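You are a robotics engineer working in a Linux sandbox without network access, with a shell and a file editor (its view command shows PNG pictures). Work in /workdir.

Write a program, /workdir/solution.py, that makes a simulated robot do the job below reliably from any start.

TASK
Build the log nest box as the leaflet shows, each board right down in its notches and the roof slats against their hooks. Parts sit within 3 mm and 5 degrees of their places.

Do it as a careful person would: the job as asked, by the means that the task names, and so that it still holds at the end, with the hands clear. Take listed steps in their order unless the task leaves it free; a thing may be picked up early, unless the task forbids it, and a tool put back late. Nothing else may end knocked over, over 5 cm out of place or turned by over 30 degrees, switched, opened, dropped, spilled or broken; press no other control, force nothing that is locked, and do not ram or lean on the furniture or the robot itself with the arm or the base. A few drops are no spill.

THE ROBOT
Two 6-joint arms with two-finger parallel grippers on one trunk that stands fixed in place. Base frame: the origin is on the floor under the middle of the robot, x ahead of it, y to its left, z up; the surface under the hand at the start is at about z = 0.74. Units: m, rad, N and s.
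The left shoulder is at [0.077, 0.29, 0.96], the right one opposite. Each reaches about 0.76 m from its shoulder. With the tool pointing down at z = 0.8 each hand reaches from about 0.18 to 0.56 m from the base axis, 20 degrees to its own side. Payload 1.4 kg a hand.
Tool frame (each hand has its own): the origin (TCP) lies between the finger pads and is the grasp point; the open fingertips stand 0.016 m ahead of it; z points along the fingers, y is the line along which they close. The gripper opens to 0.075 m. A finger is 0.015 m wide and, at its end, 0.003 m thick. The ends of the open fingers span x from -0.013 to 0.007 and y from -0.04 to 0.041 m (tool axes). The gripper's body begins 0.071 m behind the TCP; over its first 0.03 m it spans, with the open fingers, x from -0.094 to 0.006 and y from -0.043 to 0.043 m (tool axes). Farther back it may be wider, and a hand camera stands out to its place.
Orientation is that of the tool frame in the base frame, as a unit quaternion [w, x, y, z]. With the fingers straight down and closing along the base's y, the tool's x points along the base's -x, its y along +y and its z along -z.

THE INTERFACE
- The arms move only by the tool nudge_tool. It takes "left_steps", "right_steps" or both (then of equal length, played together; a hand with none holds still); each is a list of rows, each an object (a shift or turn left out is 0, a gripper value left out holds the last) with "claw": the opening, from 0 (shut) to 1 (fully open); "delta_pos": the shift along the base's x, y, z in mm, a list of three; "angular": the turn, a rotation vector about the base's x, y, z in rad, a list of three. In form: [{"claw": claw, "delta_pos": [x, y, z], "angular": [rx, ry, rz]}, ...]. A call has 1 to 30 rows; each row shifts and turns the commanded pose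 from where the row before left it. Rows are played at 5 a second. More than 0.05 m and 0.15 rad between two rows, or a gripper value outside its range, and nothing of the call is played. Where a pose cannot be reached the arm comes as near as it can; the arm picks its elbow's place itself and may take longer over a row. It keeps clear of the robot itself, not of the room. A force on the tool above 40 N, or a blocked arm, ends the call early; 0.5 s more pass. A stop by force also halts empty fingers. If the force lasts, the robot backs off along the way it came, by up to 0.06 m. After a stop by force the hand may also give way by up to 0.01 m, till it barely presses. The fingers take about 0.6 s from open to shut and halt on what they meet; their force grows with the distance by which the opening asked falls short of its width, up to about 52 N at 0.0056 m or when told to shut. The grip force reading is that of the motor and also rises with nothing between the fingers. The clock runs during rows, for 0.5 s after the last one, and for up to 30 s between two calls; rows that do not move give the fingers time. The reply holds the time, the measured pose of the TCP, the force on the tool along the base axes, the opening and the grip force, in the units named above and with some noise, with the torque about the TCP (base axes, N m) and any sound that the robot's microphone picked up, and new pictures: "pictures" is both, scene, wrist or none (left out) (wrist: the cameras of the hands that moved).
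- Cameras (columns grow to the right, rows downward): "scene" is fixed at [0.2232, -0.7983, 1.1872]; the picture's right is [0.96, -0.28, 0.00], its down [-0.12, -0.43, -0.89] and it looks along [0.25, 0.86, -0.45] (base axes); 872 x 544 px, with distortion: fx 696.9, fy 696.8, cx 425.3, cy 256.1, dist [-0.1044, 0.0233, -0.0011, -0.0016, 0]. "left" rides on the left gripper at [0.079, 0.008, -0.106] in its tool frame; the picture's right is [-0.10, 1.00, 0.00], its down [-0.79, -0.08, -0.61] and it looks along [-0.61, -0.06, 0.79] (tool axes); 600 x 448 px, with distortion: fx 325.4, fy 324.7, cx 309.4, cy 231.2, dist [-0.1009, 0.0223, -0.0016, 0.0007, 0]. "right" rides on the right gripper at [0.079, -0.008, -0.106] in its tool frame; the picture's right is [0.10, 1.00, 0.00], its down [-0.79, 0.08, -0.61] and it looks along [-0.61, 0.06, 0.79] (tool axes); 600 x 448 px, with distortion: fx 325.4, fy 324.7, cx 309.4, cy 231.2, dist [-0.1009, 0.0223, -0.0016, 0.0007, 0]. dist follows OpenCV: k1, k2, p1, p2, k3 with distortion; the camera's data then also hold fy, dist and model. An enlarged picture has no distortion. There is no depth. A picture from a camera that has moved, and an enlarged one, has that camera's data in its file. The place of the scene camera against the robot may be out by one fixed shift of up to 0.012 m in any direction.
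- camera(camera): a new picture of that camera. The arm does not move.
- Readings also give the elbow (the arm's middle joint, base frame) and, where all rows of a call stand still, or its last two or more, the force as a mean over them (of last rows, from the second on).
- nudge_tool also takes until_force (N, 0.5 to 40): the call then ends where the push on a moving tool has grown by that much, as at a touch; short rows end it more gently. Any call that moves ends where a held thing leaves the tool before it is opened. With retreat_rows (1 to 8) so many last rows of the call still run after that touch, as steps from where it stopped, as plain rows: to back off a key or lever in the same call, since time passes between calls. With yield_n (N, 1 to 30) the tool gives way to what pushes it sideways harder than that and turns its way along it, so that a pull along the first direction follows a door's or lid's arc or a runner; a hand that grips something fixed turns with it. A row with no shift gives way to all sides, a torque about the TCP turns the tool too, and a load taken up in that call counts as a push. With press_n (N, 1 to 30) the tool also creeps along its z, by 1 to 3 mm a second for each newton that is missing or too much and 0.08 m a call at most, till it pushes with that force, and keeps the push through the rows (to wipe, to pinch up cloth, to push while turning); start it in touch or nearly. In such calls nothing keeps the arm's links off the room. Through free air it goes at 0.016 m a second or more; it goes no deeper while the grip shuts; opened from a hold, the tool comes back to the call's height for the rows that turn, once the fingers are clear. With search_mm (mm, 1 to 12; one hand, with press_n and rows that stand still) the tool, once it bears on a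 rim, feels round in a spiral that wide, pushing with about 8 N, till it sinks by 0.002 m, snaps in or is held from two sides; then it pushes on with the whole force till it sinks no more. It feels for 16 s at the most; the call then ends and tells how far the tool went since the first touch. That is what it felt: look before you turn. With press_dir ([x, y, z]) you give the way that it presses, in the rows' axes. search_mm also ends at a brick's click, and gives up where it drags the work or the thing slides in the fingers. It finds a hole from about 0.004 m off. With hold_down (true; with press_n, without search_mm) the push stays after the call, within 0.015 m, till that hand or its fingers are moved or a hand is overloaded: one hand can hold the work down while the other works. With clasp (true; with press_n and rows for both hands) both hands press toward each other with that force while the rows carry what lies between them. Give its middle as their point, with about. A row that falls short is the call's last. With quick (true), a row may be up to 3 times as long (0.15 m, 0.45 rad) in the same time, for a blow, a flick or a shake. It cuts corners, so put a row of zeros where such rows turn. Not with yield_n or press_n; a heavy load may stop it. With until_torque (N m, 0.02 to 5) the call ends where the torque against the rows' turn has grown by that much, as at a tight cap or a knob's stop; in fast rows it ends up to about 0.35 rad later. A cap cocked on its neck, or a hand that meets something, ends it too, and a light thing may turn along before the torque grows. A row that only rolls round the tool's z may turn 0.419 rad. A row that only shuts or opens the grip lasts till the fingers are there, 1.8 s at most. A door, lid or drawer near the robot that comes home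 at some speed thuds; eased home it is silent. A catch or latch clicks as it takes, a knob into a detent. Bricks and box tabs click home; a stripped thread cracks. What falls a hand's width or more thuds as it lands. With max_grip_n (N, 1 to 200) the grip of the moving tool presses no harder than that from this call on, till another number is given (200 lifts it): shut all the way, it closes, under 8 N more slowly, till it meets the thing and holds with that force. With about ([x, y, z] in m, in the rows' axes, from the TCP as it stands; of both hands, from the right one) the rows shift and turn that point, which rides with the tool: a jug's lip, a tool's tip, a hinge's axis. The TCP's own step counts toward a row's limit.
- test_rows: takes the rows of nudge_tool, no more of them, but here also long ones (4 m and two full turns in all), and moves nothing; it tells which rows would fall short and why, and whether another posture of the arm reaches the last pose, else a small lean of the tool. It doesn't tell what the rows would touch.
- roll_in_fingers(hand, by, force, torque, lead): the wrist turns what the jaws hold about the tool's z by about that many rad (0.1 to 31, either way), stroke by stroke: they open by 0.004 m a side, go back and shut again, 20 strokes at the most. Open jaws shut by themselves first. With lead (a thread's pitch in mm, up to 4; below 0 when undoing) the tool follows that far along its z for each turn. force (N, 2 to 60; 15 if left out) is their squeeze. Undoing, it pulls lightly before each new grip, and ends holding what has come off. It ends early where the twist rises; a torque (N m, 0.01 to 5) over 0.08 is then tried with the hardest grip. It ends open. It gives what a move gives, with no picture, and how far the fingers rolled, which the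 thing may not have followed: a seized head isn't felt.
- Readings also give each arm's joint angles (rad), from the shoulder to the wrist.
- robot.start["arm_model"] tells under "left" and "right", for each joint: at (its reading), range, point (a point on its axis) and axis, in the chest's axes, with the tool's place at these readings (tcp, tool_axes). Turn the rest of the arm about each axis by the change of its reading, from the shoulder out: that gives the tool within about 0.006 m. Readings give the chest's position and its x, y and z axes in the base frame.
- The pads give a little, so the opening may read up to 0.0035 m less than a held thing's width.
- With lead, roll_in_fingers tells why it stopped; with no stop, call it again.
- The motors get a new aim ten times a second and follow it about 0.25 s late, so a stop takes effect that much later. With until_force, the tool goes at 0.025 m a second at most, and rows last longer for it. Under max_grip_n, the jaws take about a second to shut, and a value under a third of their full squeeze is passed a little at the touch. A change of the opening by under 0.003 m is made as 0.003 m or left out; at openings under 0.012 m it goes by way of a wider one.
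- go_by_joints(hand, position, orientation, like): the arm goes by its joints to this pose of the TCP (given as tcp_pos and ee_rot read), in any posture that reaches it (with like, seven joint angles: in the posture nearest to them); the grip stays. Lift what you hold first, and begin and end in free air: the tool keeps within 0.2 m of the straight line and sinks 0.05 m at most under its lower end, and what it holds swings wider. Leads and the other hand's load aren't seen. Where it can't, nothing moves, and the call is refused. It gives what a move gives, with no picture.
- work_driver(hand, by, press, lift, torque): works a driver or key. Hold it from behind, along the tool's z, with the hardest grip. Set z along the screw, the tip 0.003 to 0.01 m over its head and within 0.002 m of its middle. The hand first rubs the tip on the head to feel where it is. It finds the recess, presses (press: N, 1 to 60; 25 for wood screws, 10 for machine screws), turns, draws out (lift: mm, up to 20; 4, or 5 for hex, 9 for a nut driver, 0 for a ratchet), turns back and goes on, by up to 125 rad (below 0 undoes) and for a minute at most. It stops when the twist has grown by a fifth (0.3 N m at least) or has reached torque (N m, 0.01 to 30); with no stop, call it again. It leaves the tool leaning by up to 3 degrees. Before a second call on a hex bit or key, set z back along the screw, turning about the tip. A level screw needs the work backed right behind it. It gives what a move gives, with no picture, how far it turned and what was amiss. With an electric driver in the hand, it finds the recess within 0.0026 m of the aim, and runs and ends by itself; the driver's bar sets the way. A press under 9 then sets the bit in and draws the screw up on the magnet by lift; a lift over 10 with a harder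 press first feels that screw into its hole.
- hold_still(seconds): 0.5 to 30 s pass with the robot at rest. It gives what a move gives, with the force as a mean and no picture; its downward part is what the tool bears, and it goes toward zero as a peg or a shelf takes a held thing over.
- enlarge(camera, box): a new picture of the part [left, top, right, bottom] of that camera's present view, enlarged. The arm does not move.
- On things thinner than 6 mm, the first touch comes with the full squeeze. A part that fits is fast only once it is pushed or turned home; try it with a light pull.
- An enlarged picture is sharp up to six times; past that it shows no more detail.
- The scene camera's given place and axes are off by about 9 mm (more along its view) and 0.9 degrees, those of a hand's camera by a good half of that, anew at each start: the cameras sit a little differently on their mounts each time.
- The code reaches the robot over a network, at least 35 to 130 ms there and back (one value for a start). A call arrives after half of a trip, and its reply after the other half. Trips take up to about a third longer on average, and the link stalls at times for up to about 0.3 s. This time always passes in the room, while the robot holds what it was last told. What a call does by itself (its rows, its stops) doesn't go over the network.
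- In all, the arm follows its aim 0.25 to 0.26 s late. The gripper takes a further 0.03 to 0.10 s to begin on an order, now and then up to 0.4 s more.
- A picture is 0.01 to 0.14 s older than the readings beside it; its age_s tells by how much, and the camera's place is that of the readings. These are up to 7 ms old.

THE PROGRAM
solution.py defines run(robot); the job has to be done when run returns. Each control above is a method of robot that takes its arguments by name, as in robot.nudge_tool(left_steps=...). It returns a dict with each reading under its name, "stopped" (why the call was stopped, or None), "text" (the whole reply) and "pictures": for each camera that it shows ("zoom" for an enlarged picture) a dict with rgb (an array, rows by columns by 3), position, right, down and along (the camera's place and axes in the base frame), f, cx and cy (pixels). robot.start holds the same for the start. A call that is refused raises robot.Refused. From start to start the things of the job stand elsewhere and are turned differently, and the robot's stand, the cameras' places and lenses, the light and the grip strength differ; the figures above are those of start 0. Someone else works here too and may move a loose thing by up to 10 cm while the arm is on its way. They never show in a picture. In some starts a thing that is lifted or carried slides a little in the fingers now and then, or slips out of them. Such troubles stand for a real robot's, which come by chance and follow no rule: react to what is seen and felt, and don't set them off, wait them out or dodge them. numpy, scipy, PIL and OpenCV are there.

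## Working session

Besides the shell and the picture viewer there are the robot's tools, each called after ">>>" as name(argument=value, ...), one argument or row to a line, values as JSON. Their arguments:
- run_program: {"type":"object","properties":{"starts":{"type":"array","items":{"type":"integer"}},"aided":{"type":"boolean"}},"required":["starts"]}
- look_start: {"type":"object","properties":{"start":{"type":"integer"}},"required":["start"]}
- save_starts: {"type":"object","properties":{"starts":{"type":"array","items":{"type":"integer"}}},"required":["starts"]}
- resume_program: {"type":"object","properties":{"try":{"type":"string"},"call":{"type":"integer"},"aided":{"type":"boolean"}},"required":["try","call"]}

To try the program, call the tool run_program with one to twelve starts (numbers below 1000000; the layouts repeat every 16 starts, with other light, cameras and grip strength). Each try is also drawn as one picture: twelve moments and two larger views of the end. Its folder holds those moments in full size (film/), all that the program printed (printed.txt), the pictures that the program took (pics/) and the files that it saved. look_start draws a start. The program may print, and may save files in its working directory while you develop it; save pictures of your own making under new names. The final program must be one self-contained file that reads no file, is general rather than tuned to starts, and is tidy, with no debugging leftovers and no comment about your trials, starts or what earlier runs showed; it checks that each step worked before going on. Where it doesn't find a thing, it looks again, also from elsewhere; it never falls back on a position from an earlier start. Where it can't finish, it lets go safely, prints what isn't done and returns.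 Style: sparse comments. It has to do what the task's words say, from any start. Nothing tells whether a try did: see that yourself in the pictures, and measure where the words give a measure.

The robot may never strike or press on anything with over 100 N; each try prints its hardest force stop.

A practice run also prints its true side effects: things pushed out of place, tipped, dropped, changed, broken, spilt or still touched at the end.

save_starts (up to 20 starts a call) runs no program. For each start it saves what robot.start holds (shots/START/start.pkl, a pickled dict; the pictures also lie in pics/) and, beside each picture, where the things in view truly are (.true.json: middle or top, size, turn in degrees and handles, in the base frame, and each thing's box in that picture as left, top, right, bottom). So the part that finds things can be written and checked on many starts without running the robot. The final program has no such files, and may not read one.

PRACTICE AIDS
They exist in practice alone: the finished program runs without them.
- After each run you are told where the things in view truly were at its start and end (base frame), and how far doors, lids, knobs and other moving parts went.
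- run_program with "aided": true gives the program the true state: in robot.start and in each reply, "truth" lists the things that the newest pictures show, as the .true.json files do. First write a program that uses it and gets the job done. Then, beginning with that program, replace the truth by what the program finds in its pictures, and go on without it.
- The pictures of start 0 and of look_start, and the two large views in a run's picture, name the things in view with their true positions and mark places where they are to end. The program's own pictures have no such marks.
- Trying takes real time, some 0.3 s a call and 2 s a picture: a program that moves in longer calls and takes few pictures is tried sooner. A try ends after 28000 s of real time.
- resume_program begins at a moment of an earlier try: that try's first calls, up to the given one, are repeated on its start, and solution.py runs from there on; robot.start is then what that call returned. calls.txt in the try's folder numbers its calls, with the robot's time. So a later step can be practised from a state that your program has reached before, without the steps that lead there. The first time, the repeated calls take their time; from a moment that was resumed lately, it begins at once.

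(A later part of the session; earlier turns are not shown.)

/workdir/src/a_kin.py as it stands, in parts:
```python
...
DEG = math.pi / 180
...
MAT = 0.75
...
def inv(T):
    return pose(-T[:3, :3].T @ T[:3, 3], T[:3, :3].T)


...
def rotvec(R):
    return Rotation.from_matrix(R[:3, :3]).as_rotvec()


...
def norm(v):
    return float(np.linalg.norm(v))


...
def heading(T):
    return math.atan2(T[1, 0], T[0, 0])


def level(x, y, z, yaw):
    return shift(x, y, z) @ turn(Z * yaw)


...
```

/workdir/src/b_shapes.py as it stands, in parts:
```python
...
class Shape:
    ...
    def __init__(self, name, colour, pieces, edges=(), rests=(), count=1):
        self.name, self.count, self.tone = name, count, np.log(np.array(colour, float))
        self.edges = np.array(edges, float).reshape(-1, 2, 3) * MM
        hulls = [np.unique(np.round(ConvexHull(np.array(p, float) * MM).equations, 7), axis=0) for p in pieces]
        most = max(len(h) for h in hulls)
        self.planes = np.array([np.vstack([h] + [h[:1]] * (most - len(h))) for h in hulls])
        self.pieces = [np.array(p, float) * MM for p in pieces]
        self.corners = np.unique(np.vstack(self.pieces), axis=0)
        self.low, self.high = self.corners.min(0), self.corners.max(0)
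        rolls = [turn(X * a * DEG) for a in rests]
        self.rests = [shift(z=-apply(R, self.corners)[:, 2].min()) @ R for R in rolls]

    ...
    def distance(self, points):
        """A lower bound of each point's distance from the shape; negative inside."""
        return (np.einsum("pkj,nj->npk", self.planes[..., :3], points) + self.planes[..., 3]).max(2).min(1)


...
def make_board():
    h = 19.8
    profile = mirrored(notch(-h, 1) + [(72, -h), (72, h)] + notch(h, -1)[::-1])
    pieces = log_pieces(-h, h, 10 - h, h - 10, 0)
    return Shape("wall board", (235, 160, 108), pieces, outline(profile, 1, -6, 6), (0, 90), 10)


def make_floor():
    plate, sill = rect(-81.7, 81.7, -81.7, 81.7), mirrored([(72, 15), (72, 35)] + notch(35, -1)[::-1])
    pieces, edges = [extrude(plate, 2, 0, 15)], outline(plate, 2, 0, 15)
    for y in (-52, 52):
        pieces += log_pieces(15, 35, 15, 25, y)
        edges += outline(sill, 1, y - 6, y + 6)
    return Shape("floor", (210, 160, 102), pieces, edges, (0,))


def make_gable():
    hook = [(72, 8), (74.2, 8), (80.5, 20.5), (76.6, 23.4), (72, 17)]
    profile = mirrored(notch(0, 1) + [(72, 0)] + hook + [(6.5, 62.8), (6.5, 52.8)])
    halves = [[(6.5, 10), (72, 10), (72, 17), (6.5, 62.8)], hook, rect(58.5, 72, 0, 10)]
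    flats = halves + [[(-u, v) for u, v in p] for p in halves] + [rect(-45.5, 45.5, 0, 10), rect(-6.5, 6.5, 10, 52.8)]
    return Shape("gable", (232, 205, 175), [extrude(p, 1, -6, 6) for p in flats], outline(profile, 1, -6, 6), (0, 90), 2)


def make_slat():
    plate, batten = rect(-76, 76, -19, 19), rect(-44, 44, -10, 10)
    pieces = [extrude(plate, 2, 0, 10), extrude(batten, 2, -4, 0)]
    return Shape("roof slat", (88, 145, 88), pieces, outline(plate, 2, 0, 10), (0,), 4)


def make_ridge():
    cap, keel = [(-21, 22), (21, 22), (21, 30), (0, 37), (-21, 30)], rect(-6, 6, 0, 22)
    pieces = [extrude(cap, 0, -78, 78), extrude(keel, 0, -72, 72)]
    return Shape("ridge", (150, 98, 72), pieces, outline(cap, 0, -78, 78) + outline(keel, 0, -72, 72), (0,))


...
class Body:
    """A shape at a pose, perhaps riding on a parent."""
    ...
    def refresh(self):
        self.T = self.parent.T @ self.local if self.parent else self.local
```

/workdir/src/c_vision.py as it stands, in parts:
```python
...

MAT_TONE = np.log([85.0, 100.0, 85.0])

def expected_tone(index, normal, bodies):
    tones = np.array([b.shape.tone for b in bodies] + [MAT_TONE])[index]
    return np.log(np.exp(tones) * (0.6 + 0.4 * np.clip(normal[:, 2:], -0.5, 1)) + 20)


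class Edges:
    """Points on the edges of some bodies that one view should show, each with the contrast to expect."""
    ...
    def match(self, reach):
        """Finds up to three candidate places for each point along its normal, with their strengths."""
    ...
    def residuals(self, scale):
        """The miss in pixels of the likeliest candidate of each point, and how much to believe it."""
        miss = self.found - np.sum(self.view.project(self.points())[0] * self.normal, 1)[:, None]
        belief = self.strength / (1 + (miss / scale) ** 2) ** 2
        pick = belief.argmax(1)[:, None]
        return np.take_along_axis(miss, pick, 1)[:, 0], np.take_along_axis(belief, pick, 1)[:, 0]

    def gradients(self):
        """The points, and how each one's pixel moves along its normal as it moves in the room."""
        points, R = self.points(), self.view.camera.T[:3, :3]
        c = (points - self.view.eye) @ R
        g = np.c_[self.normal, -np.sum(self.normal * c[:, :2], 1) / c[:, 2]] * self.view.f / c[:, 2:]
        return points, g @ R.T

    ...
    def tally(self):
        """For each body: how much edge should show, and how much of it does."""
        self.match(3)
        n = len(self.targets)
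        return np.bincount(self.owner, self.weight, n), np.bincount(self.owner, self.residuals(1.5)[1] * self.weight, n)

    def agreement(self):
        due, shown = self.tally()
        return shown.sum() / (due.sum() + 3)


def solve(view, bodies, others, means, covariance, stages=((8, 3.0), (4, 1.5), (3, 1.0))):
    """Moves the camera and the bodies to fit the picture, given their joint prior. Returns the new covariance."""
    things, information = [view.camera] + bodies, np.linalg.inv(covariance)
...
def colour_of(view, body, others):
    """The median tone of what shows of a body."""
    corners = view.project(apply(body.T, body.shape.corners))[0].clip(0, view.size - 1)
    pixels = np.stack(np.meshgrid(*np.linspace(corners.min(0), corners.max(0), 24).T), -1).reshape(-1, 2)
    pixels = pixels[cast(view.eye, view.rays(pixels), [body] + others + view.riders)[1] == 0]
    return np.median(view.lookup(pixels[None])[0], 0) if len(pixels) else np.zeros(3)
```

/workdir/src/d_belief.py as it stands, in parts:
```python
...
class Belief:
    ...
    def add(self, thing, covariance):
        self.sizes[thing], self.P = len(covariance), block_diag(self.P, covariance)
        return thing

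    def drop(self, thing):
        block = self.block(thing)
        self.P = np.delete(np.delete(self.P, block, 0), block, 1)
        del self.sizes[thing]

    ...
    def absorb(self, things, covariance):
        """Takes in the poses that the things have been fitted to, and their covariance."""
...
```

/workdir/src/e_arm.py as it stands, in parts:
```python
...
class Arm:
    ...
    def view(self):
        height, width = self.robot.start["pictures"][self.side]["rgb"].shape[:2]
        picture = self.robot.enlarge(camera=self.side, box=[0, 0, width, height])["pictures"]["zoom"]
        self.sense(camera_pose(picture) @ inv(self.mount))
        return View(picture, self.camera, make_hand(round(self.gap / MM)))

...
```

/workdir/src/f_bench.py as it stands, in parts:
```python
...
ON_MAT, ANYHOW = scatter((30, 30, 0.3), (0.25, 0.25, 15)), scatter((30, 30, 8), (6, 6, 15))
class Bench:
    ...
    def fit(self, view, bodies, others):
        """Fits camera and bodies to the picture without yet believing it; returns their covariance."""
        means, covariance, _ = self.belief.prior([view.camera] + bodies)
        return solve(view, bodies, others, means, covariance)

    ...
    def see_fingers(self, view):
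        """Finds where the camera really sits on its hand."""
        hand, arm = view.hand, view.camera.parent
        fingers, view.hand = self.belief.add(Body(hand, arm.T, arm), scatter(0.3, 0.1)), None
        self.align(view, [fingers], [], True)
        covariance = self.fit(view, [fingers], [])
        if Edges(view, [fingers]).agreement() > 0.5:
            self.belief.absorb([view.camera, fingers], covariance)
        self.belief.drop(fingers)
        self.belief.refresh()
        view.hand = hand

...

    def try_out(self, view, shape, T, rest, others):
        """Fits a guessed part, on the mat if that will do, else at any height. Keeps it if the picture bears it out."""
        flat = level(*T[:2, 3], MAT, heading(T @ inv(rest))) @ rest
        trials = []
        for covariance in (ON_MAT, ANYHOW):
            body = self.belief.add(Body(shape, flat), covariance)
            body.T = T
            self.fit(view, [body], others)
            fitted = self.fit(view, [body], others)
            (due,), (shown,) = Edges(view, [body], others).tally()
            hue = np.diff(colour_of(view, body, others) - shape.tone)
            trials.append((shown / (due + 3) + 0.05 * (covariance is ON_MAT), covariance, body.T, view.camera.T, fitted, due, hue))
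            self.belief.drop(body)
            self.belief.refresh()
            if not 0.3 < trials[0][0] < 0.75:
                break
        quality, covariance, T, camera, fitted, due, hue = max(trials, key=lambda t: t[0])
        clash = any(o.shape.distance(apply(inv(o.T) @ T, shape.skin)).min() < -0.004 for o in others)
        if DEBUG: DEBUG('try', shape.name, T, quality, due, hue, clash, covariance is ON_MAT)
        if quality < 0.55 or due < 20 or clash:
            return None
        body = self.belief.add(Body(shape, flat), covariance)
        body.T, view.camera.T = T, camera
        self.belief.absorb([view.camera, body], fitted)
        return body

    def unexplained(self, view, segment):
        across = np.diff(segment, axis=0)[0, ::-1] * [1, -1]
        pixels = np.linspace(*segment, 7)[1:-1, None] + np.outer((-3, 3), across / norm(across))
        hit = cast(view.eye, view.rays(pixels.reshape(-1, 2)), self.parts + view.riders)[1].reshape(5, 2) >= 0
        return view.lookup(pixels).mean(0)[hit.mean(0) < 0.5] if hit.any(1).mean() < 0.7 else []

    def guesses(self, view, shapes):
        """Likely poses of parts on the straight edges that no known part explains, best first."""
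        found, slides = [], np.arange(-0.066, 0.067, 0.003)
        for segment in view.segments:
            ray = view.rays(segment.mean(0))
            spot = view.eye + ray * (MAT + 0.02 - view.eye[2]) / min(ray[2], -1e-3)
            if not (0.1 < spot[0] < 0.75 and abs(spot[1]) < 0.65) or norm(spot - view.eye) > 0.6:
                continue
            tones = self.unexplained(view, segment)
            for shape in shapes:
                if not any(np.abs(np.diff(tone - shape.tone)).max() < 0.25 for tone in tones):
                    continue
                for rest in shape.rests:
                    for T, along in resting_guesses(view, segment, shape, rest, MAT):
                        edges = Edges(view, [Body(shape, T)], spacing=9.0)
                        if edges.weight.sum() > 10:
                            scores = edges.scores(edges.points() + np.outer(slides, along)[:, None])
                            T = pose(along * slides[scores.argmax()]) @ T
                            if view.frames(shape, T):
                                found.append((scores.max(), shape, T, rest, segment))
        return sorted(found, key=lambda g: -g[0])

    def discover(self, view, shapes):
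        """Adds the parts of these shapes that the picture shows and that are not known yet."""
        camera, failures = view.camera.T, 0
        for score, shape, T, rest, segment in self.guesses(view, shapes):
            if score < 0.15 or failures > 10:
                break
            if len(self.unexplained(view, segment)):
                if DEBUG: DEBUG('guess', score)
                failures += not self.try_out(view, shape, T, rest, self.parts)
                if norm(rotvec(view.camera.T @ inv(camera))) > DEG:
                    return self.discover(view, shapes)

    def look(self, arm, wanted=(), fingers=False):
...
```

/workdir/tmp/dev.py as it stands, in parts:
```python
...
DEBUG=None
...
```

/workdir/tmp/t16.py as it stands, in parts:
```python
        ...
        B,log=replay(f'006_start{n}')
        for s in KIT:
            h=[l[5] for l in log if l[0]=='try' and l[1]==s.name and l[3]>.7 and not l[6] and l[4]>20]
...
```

```bash
cd /workdir && python3 - <<'E'
import re
s=open('src/b_shapes.py').read()
s=s.replace("np.log(np.array(colour, float))","np.log(np.array(colour) + 20.0)")
s=s.replace("(235, 160, 108)","(225, 164, 123)").replace("(210, 160, 102)","(210, 159, 111)").replace("(232, 205, 175)","(232, 202, 173)").replace("(88, 145, 88)","(105, 144, 103)").replace("(150, 98, 72)","(145, 106, 82)")
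open('src/b_shapes.py','w').write(s)
s=open('src/c_vision.py').read()
s=s.replace("MAT_TONE = np.log([85.0, 100.0, 85.0])","MAT_TONE = np.log([105.0, 118.0, 105.0])")
s=s.replace("np.log(np.exp(tones) * (0.6 + 0.4 * np.clip(normal[:, 2:], -0.5, 1)) + 20)","tones + np.log(0.65 + 0.35 * np.clip(normal[:, 2:], -0.5, 1))")
s=s.replace('''    def agreement(self):
        due, shown = self.tally()
        return shown.sum() / (due.sum() + 3)
''','''    def agreement(self):
        """The share of the edges that shows: of all, and of those that fix the first body along its length."""
        self.match(3)
        belief, slope = self.residuals(1.5)[1], self.gradients()[1]
        lengthwise = self.weight * (np.abs(slope @ self.targets[0].T[:3, 0]) > 0.25 * np.linalg.norm(slope, axis=1))
        return belief @ self.weight / (self.weight.sum() + 3), belief @ lengthwise / (lengthwise.sum() + 1)
''')
open('src/c_vision.py','w').write(s)
s=open('src/f_bench.py').read()
s=s.replace("if Edges(view, [fingers]).agreement() > 0.5:","if Edges(view, [fingers]).agreement()[0] > 0.5:")
a=s.index("    def try_out");b=s.index("    def unexplained")
s=s[:a]+'''    def try_out(self, view, shape, T, rest):
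        """Fits a guessed part, on the mat if that will do, else at any height. Keeps it if the picture bears it out."""
        flat, others, trials = level(*T[:2, 3], MAT, heading(T @ inv(rest))) @ rest, self.parts, []
        for covariance, handicap in ((ON_MAT, 0), (ANYHOW, 0.06)):
            body = self.belief.add(Body(shape, flat), covariance)
            body.T = T
            self.fit(view, [body], others)
            fitted = self.fit(view, [body], others)
            whole, ends = Edges(view, [body], others).agreement()
            hue = np.abs(np.diff(colour_of(view, body, others) - shape.tone)).max()
            clash = clearance(shape, [body.T], others)[0] < -0.004
            if DEBUG: DEBUG('try', shape.name, body.T, whole, ends, hue, clash, covariance is ON_MAT)
            if whole > 0.6 and ends > 0.4 and hue < 0.17 and not clash:
                trials.append((whole - handicap, covariance, body.T, view.camera.T, fitted))
            self.belief.drop(body)
            self.belief.refresh()
            if not 0.3 < whole < 0.8:
                break
        if trials:
            _, covariance, T, camera, fitted = max(trials, key=lambda t: t[0])
            body = self.belief.add(Body(shape, flat), covariance)
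            body.T, view.camera.T = T, camera
            self.belief.absorb([view.camera, body], fitted)
        return bool(trials)

'''+s[b:]
s=s.replace(".max() < 0.25 for tone",".max() < 0.17 for tone")
s=s.replace('''        camera, failures = view.camera.T, 0
''','''        camera, failed = view.camera.T, []
''')
s=s.replace('''            if score < 0.15 or failures > 10:
                break
            if len(self.unexplained(view, segment)):
                if DEBUG: DEBUG('guess', score)
                failures += not self.try_out(view, shape, T, rest, self.parts)
                if norm(rotvec(view.camera.T @ inv(camera))) > DEG:
                    return self.discover(view, shapes)
''','''            if score < 0.15 or len(failed) > 12:
                break
            if any(s is shape and norm(T[:3, 3] - p) < 0.012 for s, p in failed) or not len(self.unexplained(view, segment)):
                continue
            if not self.try_out(view, shape, T, rest):
                failed.append((shape, T[:3, 3]))
            elif norm(rotvec(view.camera.T @ inv(camera))) > DEG:
                return self.discover(view, shapes)
''')
open('src/f_bench.py','w').write(s)
s=open('src/b_shapes.py').read()
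s+='''

def clearance(shape, poses, bodies):
    """For each pose of a shape, how far it stays from the bodies (0.03 m at most)."""
    poses = np.asarray(poses)
    room = np.full(len(poses), 0.03)
    reach = np.linalg.norm(shape.corners, axis=1).max() + 0.03
    for body in bodies:
        box, local = body.shape, inv(body.T) @ poses
        close = np.flatnonzero(np.maximum(box.low - local[:, :3, 3], local[:, :3, 3] - box.high).max(1) < reach)
        points = shape.skin @ local[close, :3, :3].transpose(0, 2, 1) + local[close, None, :3, 3]
        near = np.nonzero(np.all((points > box.low - 0.03) & (points < box.high + 0.03), 2))
        np.minimum.at(room, close[near[0]], box.distance(points[near]))
    return room
'''
s=s.replace('''(np.einsum("pkj,nj->npk", self.planes[..., :3], points) + self.planes[..., 3]).max(2).min(1)''','''(self.planes[..., :3] @ points.T + self.planes[..., 3:]).max(1).min(0)''')
open('src/b_shapes.py','w').write(s)
s=open('tmp/t16.py').read()
s=s[:s.index("        for s in KIT:")]
open('tmp/t16.py','w').write(s)
E
python3 tmp/t16.py
```

```text
    wall board (584.9 99.0 751.7 | -104.3 tilt 83.7)
    roof slat (493.7 -290.4 754.0 | -154.0 tilt 0.0)
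    roof slat (493.7 -290.4 754.0 | 26.0 tilt 0.0)
    ridge (577.7 -71.4 748.9 | -92.6 tilt 5.3)
006_start1 [10, 1, 2, 7, 1] err [-3.11 -3.94] [1.33 0.45] lost 0 37s
    roof slat (435.0 -285.5 754.0 | 2.0 tilt 0.1)
    ridge (272.2 -141.9 753.7 | -0.6 tilt 0.9)
    wall board (526.8 78.7 756.0 | -84.4 tilt 90.0)
006_start3 [6, 1, 2, 4, 1] err [-6.4   5.55] [2.08 0.51] lost 0 35s
    ridge (494.2 28.6 750.3 | 168.5 tilt 0.1)
    roof slat (434.7 -342.7 754.0 | -9.5 tilt 0.0)
006_start4 [10, 1, 2, 6, 1] err [-5.34 -7.81] [3.85 1.45] lost 2 48s
    roof slat (465.6 -271.1 753.9 | 177.3 tilt 0.1)
    ridge (269.7 -5.8 754.7 | -92.7 tilt 0.1)
    gable (655.7 -177.9 756.0 | 36.2 tilt 90.0)
    gable (711.0 -227.9 756.3 | 91.0 tilt 89.5)
006_start5 [7, 1, 4, 6, 1] err [-1.68  2.6 ] [0.67 0.78] lost 8 44s
    ridge (301.9 192.0 750.3 | -76.5 tilt 0.1)
    gable (665.8 361.1 743.4 | -160.3 tilt 1.9)
    roof slat (562.5 -8.3 754.0 | -166.4 tilt 0.0)
006_start8 [10, 1, 3, 4, 1] err [-1.07  4.32] [3.37 1.47] lost 0 36s
    ridge (269.6 -23.3 750.1 | -89.5 tilt 0.2)
    roof slat (476.4 -294.8 754.0 | -24.8 tilt 0.0)
    roof slat (727.6 -322.5 754.0 | -167.2 tilt 0.0)
006_start10 [10, 1, 2, 7, 1] err [-2.72  0.7 ] [0.36 0.27] lost 0 39s
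    roof slat (428.7 -408.4 753.9 | -15.4 tilt 0.1)
    ridge (296.9 -107.0 755.3 | 74.5 tilt 0.3)
006_start13 [10, 1, 2, 6, 1] err [-7.05 -5.33] [1.52 1.48] lost 1 41s
    ridge (341.5 -16.9 750.1 | -75.4 tilt 0.0)
    roof slat (610.2 -209.5 754.0 | 14.6 tilt 0.1)
    roof slat (602.8 -211.4 754.0 | 14.4 tilt 0.0)
    roof slat (602.8 -211.4 754.0 | 14.4 tilt 0.0)
006_start15 [10, 1, 2, 6, 1] err [ 0.58 -5.39] [2.35 0.94] lost 1 48s
```

```bash
cd /workdir && ls -la . src tmp | head -100 && cat build.py && cat tmp/hooks.py
```

```text
.:
total 84
drwxr-xr-x  8 agent agent  4096 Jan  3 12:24 .
drwxr-xr-x 22 root  root   4096 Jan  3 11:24 ..
-rw-r--r--  1 agent agent   514 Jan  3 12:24 build.py
drwxr-xr-x  2 agent agent  4096 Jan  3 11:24 pics
drwxr-xr-x 14 agent agent  4096 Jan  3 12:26 runs
drwxr-xr-x 18 agent agent  4096 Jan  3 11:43 shots
-rw-r--r--  1 agent agent 44349 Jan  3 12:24 solution.py
drwxr-xr-x  2 agent agent  4096 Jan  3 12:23 src
drwxr-xr-x  3 agent agent  4096 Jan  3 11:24 start0
drwxr-xr-x  2 agent agent  4096 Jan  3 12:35 tmp

src:
total 60
drwxr-xr-x 2 agent agent  4096 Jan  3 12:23 .
drwxr-xr-x 8 agent agent  4096 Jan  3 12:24 ..
-rw-r--r-- 1 agent agent  5095 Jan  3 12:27 a_kin.py
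-rw-r--r-- 1 agent agent  6585 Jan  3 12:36 b_shapes.py
-rw-r--r-- 1 agent agent 14882 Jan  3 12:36 c_vision.py
-rw-r--r-- 1 agent agent  2470 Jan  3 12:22 d_belief.py
-rw-r--r-- 1 agent agent  6894 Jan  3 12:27 e_arm.py
-rw-r--r-- 1 agent agent  7609 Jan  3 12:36 f_bench.py

tmp:
total 29508
drwxr-xr-x 2 agent agent     4096 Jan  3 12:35 .
drwxr-xr-x 8 agent agent     4096 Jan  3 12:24 ..
-rw-r--r-- 1 agent agent  4258253 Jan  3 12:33 a.png
-rw-r--r-- 1 agent agent   998969 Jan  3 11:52 b.png
-rw-r--r-- 1 agent agent    51705 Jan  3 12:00 cal0.pkl
-rw-r--r-- 1 agent agent     2275 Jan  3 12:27 dev.py
-rw-r--r-- 1 agent agent     2548 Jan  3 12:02 exp2.py
-rw-r--r-- 1 agent agent      470 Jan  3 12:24 exp3.py
-rw-r--r-- 1 agent agent 12880574 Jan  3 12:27 fing.pkl
-rw-r--r-- 1 agent agent     1712 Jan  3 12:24 hooks.py
-rw-r--r-- 1 agent agent      714 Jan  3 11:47 kin0.py
-rw-r--r-- 1 agent agent      902 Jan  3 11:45 list.py
-rw-r--r-- 1 agent agent      532 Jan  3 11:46 m.py
-rw-r--r-- 1 agent agent     1042 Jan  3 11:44 mont.py
-rw-r--r-- 1 agent agent     1955 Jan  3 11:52 rect.py
-rw-r--r-- 1 agent agent  2929416 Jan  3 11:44 scene0.png
-rw-r--r-- 1 agent agent  3004954 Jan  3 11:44 scene1.png
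-rw-r--r-- 1 agent agent  2860009 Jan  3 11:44 scene2.png
-rw-r--r-- 1 agent agent  3102310 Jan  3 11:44 scene3.png
-rw-r--r-- 1 agent agent      580 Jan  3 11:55 t1.py
-rw-r--r-- 1 agent agent      491 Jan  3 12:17 t10.py
-rw-r--r-- 1 agent agent     1597 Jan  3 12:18 t11.py
-rw-r--r-- 1 agent agent      584 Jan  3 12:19 t12.py
-rw-r--r-- 1 agent agent      647 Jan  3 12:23 t13.py
-rw-r--r-- 1 agent agent      770 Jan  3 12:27 t14.py
-rw-r--r-- 1 agent agent     2758 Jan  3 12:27 t15.py
-rw-r--r-- 1 agent agent     1617 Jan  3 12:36 t16.py
-rw-r--r-- 1 agent agent     1595 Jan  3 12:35 t17.py
-rw-r--r-- 1 agent agent      620 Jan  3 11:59 t2.py
-rw-r--r-- 1 agent agent     2133 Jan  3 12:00 t3.py
-rw-r--r-- 1 agent agent     1608 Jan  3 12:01 t4.py
-rw-r--r-- 1 agent agent     1986 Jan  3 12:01 t5.py
-rw-r--r-- 1 agent agent      813 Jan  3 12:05 t6.py
-rw-r--r-- 1 agent agent      545 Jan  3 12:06 t7.py
-rw-r--r-- 1 agent agent     1721 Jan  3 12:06 t8.py
-rw-r--r-- 1 agent agent     1911 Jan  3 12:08 t9.py
"""build.py [final | EXPERIMENT.py]: joins src/*.py into solution.py"""
import glob,re,sys
mode=sys.argv[1] if len(sys.argv)>1 else 'dev'
s=''.join(open(f).read() for f in sorted(glob.glob('/workdir/src/[a-z]_*.py')))
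if mode=='final':
    s=re.sub(r'(?m)^ *if DEBUG: .*\n','',s); assert 'DEBUG' not in s
else:
    if mode!='dev': s+='\n\n'+open(mode).read()
    s+=open('/workdir/tmp/hooks.py').read()
compile(s,'solution.py','exec'); open('/workdir/solution.py','w').write(s); print(len(s.splitlines()),'lines')


import pickle, time, traceback
np.set_printoptions(precision=2, suppress=True, linewidth=170)
NOTES = []


def fmt(T):
    return '(%.1f %.1f %.1f | %.1f tilt %.1f)' % (*(T[:3, 3] * 1000), heading(T) / DEG, math.acos(min(1, abs(T[2, 2]))) / DEG)


def DEBUG(*a):
    NOTES.append(' '.join(str(fmt(x) if isinstance(x, np.ndarray) and x.shape == (4, 4) else '%.2f' % x if isinstance(x, float) else x) for x in a))
    FILE.write('%3d %s\n' % (len(CALLS), NOTES[-1])); FILE.flush()


def bare(r):
    return {**r, 'pictures': {k: {a: b for a, b in p.items() if a != 'rgb'} for k, p in r.get('pictures', {}).items()}}


CALLS = []


class Recorder:
    def __init__(self, robot):
        self.robot, self.start, self.Refused = robot, robot.start, robot.Refused

    def __getattr__(self, name):
        def call(**k):
            t = time.time()
            try:
                r = getattr(self.robot, name)(**k)
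            except self.Refused as e:
                CALLS.append((name, k, str(e), time.time() - t)); DEBUG('REFUSED', str(e)[:200])
                raise
            CALLS.append((name, k, bare(r), time.time() - t))
            if r.get('stopped'): DEBUG('STOPPED', r['stopped'], r['text'][:200].replace('\n', ' '))
            return r
        return call


inner_run = run


def run(robot):
    global FILE
    FILE = open('notes.txt', 'w')
    t = time.time()
    try:
        inner_run(Recorder(robot))
    except Exception:
        print(traceback.format_exc()[-900:]); DEBUG(traceback.format_exc())
    finally:
        print('calls %d, real %.0f s, in calls %.0f s' % (len(CALLS), time.time() - t, sum(c[3] for c in CALLS)))
        pickle.dump((robot.start, CALLS), open('log.pkl', 'wb'))
```

```bash
cd /workdir && cat src/a_kin.py src/b_shapes.py
```

```text
import functools
import itertools
import math

import cv2
import numpy as np
from scipy.linalg import block_diag
from scipy.spatial import ConvexHull
from scipy.spatial.transform import Rotation

MM = 1e-3
DEG = math.pi / 180
X, Y, Z = np.eye(3)
MAT = 0.75


# ---------------------------------------------------------------- rigid motions

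def pose(p=(0, 0, 0), R=None):
    T = np.eye(4)
    T[:3, 3] = p
    if R is not None:
        T[:3, :3] = R
    return T


def shift(x=0.0, y=0.0, z=0.0):
    return pose((x, y, z))


def turn(vector):
    return pose(R=cv2.Rodrigues(np.asarray(vector, float))[0])


def inv(T):
    return pose(-T[:3, :3].T @ T[:3, 3], T[:3, :3].T)


def apply(T, points):
    return np.asarray(points) @ T[:3, :3].T + T[:3, 3]


def rotvec(R):
    return Rotation.from_matrix(R[:3, :3]).as_rotvec()


def nudged(T, d):
    """T shifted by d[:3] and turned about its own origin by d[3:], both in base axes."""
    return pose(T[:3, 3] + d[:3], turn(d[3:])[:3, :3] @ T[:3, :3])


def difference(A, B):
    """The d for which nudged(B, d) is A."""
    return np.r_[A[:3, 3] - B[:3, 3], rotvec(A[:3, :3] @ B[:3, :3].T)]


def norm(v):
    return float(np.linalg.norm(v))


def wrap(angle):
    return (angle + math.pi) % (2 * math.pi) - math.pi


def heading(T):
    return math.atan2(T[1, 0], T[0, 0])


def level(x, y, z, yaw):
    return shift(x, y, z) @ turn(Z * yaw)


def scatter(mm, degrees):
    """The covariance of a pose known to so many millimetres and degrees (one number or three each)."""
    return np.diag(np.r_[np.full(3, MM) * mm, np.full(3, DEG) * degrees] ** 2)


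def carry(lever):
    """Turns a small motion of a body at one point into its motion at another."""
    C = np.eye(6)
    C[:3, 3:] = np.cross(lever, np.eye(3))
    return C


def spun(T):
    return np.kron(np.eye(2), T[:3, :3])


DOWN = pose(R=np.diag([-1.0, 1.0, -1.0]))


# ---------------------------------------------------------------- arm kinematics

class Chain:
    """Forward and inverse kinematics of one arm, from the model that the robot reports."""
    JOINTS = [0, 1, 3, 4, 5, 6]

    def __init__(self, model, chest):
        at, point, axis, limits = (np.array(model[k], float)[self.JOINTS] for k in ("at", "point", "axis", "range"))
        axis /= np.linalg.norm(axis, axis=1, keepdims=True)
        self.low, self.high = limits.T
        self.point, self.axis = np.zeros((6, 3)), np.zeros((6, 3))
        T = pose(chest)
        for j in range(6):
            self.point[j], self.axis[j] = apply(T, point[j]), np.round(T[:3, :3] @ axis[j])
            T = T @ pose(point[j]) @ turn(-at[j] * axis[j]) @ pose(-point[j])
        self.tool = T @ pose(model["tcp"], np.array(model["tool_axes"]).T)
        self.tool[:3, :3] = np.round(self.tool[:3, :3])
        self.wrist = np.array([self.point[5, 0], *self.point[4, 1:]])
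        self.wrist_in_tool = apply(inv(self.tool), self.wrist)
        self.links = [(b - a)[[0, 2]] for a, b in zip(self.point[1:4], [*self.point[2:4], self.wrist])]

    def frames(self, q):
        """The tool's pose, and a point and the axis of every joint."""
        T, points, axes = np.eye(4), [], []
        for angle, point, axis in zip(q, self.point, self.axis):
            points.append(apply(T, point))
            axes.append(T[:3, :3] @ axis)
            step = turn(angle * axis)
            step[:3, 3] = point - step[:3, :3] @ point
            T = T @ step
        return T @ self.tool, np.array(points), np.array(axes)

    def forward(self, q):
        return self.frames(q)[0]

    def solve(self, T):
        """Elbow-up joint angles for any array of tool poses, and the slack (m) that each leaves in reach and range."""
        R = T[..., :3, :3]
        w = T[..., :3, 3] + R @ self.wrist_in_tool - self.point[0]
        swing = np.arctan2(w[..., 1], w[..., 0])
        out = np.cos(swing)[..., None] * R[..., 0, :] + np.sin(swing)[..., None] * R[..., 1, :]
        side = np.cos(swing)[..., None] * R[..., 1, :] - np.sin(swing)[..., None] * R[..., 0, :]
        sign = self.tool[1, 2]
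        q5 = np.arccos(np.clip(side[..., 2] * sign, -1, 1))
        pitch = np.arctan2(out[..., 2], R[..., 2, 2]) % (2 * math.pi)
        q6 = np.arctan2(side[..., 0], side[..., 1]) * self.axis[5, 1] * sign
        (a, b, c), tilt = [norm(v) for v in self.links], [math.atan2(*v) for v in self.links]
        r = np.hypot(w[..., 0], w[..., 1]) - (self.point[1, 0] - self.point[0, 0]) - c * np.sin(pitch + tilt[2])
        h = w[..., 2] - (self.point[1, 2] - self.point[0, 2]) - c * np.cos(pitch + tilt[2])
        bend = np.arccos(np.clip((r * r + h * h - a * a - b * b) / (2 * a * b), -1, 1))
        q2 = np.arctan2(r, h) - np.arctan2(b * np.sin(bend), a + b * np.cos(bend)) - tilt[0]
        q3 = bend + tilt[0] - tilt[1]
        q = np.stack([swing * self.axis[0, 2], q2, q3, pitch - q2 - q3, q5, q6], -1)
        return q, np.minimum(a + b - np.hypot(r, h), 0.2 * np.minimum(q - self.low, self.high - q).min(-1))

    def inverse(self, T):
        return self.solve(T)[0]

    def slack(self, T):
        return self.solve(T)[1]


# ---------------------------------------------------------------- shapes of the parts and the hand (mm)

class Shape:
    """A union of convex pieces, the edges that a camera can see on it, and the ways in which it can lie."""

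    def __init__(self, name, colour, pieces, edges=(), rests=(), count=1):
        self.name, self.count, self.tone = name, count, np.log(np.array(colour) + 20.0)
        self.edges = np.array(edges, float).reshape(-1, 2, 3) * MM
        hulls = [np.unique(np.round(ConvexHull(np.array(p, float) * MM).equations, 7), axis=0) for p in pieces]
        most = max(len(h) for h in hulls)
        self.planes = np.array([np.vstack([h] + [h[:1]] * (most - len(h))) for h in hulls])
        self.pieces = [np.array(p, float) * MM for p in pieces]
        self.corners = np.unique(np.vstack(self.pieces), axis=0)
        self.low, self.high = self.corners.min(0), self.corners.max(0)
        rolls = [turn(X * a * DEG) for a in rests]
        self.rests = [shift(z=-apply(R, self.corners)[:, 2].min()) @ R for R in rolls]

    def skin(self):
        """Points all over the shape, about 12 mm apart."""
        lines = [np.linspace(a, b, int(norm(b - a) / 0.004) + 2)
                 for piece in self.pieces for a, b in itertools.combinations(piece, 2)]
        points = np.vstack([self.corners] + lines)
        first = np.unique(np.floor(points / 0.012), axis=0, return_index=True)[1]
        return points[np.union1d(first, np.arange(len(self.corners)))]

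    def distance(self, points):
        """A lower bound of each point's distance from the shape; negative inside."""
        return (self.planes[..., :3] @ points.T + self.planes[..., 3:]).max(1).min(0)


def extrude(profile, axis, a, b):
    return [np.insert(np.array(p, float), axis, w) for w in (a, b) for p in profile]


def outline(profile, axis, a, b):
    v, n = extrude(profile, axis, a, b), len(profile)
    return [(v[k + i], v[k + (i + 1) % n]) for k in (0, n) for i in range(n)] + [(v[i], v[n + i]) for i in range(n)]


def rect(u0, u1, v0, v1):
    return [(u0, v0), (u1, v0), (u1, v1), (u0, v1)]


def mirrored(half):
    return half + [(-u, v) for u, v in reversed(half)]


def notch(z, inward):
    """The profile of one notch in an edge at height z, from the middle of the board outward."""
    return [(44, z), (45.5, z + 1.5 * inward), (45.5, z + 10 * inward),
            (58.5, z + 10 * inward), (58.5, z + 1.5 * inward), (60, z)]


def log_pieces(z0, z1, web0, web1, y):
    spans = [(-45.5, 45.5, z0, z1), (58.5, 72, z0, z1), (-72, -58.5, z0, z1), (-72, 72, web0, web1)]
    return [extrude(rect(*s), 1, y - 6, y + 6) for s in spans]


def make_board():
    h = 19.8
    profile = mirrored(notch(-h, 1) + [(72, -h), (72, h)] + notch(h, -1)[::-1])
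    pieces = log_pieces(-h, h, 10 - h, h - 10, 0)
    return Shape("wall board", (225, 164, 123), pieces, outline(profile, 1, -6, 6), (0, 90), 10)


def make_floor():
    plate, sill = rect(-81.7, 81.7, -81.7, 81.7), mirrored([(72, 15), (72, 35)] + notch(35, -1)[::-1])
    pieces, edges = [extrude(plate, 2, 0, 15)], outline(plate, 2, 0, 15)
    for y in (-52, 52):
        pieces += log_pieces(15, 35, 15, 25, y)
        edges += outline(sill, 1, y - 6, y + 6)
    return Shape("floor", (210, 159, 111), pieces, edges, (0,))


def make_gable():
    hook = [(72, 8), (74.2, 8), (80.5, 20.5), (76.6, 23.4), (72, 17)]
    profile = mirrored(notch(0, 1) + [(72, 0)] + hook + [(6.5, 62.8), (6.5, 52.8)])
    halves = [[(6.5, 10), (72, 10), (72, 17), (6.5, 62.8)], hook, rect(58.5, 72, 0, 10)]
    flats = halves + [[(-u, v) for u, v in p] for p in halves] + [rect(-45.5, 45.5, 0, 10), rect(-6.5, 6.5, 10, 52.8)]
    return Shape("gable", (232, 202, 173), [extrude(p, 1, -6, 6) for p in flats], outline(profile, 1, -6, 6), (0, 90), 2)


def make_slat():
    plate, batten = rect(-76, 76, -19, 19), rect(-44, 44, -10, 10)
    pieces = [extrude(plate, 2, 0, 10), extrude(batten, 2, -4, 0)]
    return Shape("roof slat", (105, 144, 103), pieces, outline(plate, 2, 0, 10), (0,), 4)


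def make_ridge():
    cap, keel = [(-21, 22), (21, 22), (21, 30), (0, 37), (-21, 30)], rect(-6, 6, 0, 22)
    pieces = [extrude(cap, 0, -78, 78), extrude(keel, 0, -72, 72)]
    return Shape("ridge", (145, 106, 82), pieces, outline(cap, 0, -78, 78) + outline(keel, 0, -72, 72), (0,))


@functools.lru_cache(None)
def make_hand(gap):
    """The gripper in its tool frame, open by gap. A finger's sections are (z, back, inner face, outer face)."""
    sections = [(16, -3.8, 0, 2.6), (9, -11.1, 0, 3.9), (-11, -28.6, 0.7, 7.4), (-48, -62.1, 3.2, 22.8), (-62, -72, 3.5, 25)]
    pieces, edges = [], []
    for side in (-1, 1):
        rings = [[(x, side * (gap / 2 + y), z) for x, y in rect(back, 6.7, inner, outer)]
                 for z, back, inner, outer in sections]
        pieces += [a + b for a, b in zip(rings, rings[1:])]
        edges += [(a[k], b[k]) for a, b in zip(rings, rings[1:4]) for k in range(3)] + [rings[0][1:3]]
    wide = max(gap / 2 + 25, 45)
    pieces += [extrude(rect(-94, 6.7, -wide, wide), 2, -100, -62), extrude(rect(-85, 0, -40, 40), 2, -210, -100),
               extrude(rect(52, 108, -30, 30), 2, -145, -92)]
    return Shape("hand", (58, 56, 55), pieces, edges)


BOARD, FLOOR, GABLE, SLAT, RIDGE = KIT = make_board(), make_floor(), make_gable(), make_slat(), make_ridge()


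class Body:
    """A shape at a pose, perhaps riding on a parent."""

    def __init__(self, shape, T, parent=None):
        self.shape, self.T, self.parent = shape, T, parent
        self.local = inv(parent.T) @ T if parent else T

    def levers(self):
        return spun(self.parent.T) if self.parent else np.eye(6)

    def correct(self, d):
        self.local = nudged(self.local, d)

    def refresh(self):
        self.T = self.parent.T @ self.local if self.parent else self.local


def clearance(shape, poses, bodies):
    """For each pose of a shape, how far it stays from the bodies (0.03 m at most)."""
    poses = np.asarray(poses)
    room = np.full(len(poses), 0.03)
    reach = np.linalg.norm(shape.corners, axis=1).max() + 0.03
    for body in bodies:
        box, local = body.shape, inv(body.T) @ poses
        close = np.flatnonzero(np.maximum(box.low - local[:, :3, 3], local[:, :3, 3] - box.high).max(1) < reach)
        points = shape.skin @ local[close, :3, :3].transpose(0, 2, 1) + local[close, None, :3, 3]
        near = np.nonzero(np.all((points > box.low - 0.03) & (points < box.high + 0.03), 2))
        np.minimum.at(room, close[near[0]], box.distance(points[near]))
    return room
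```

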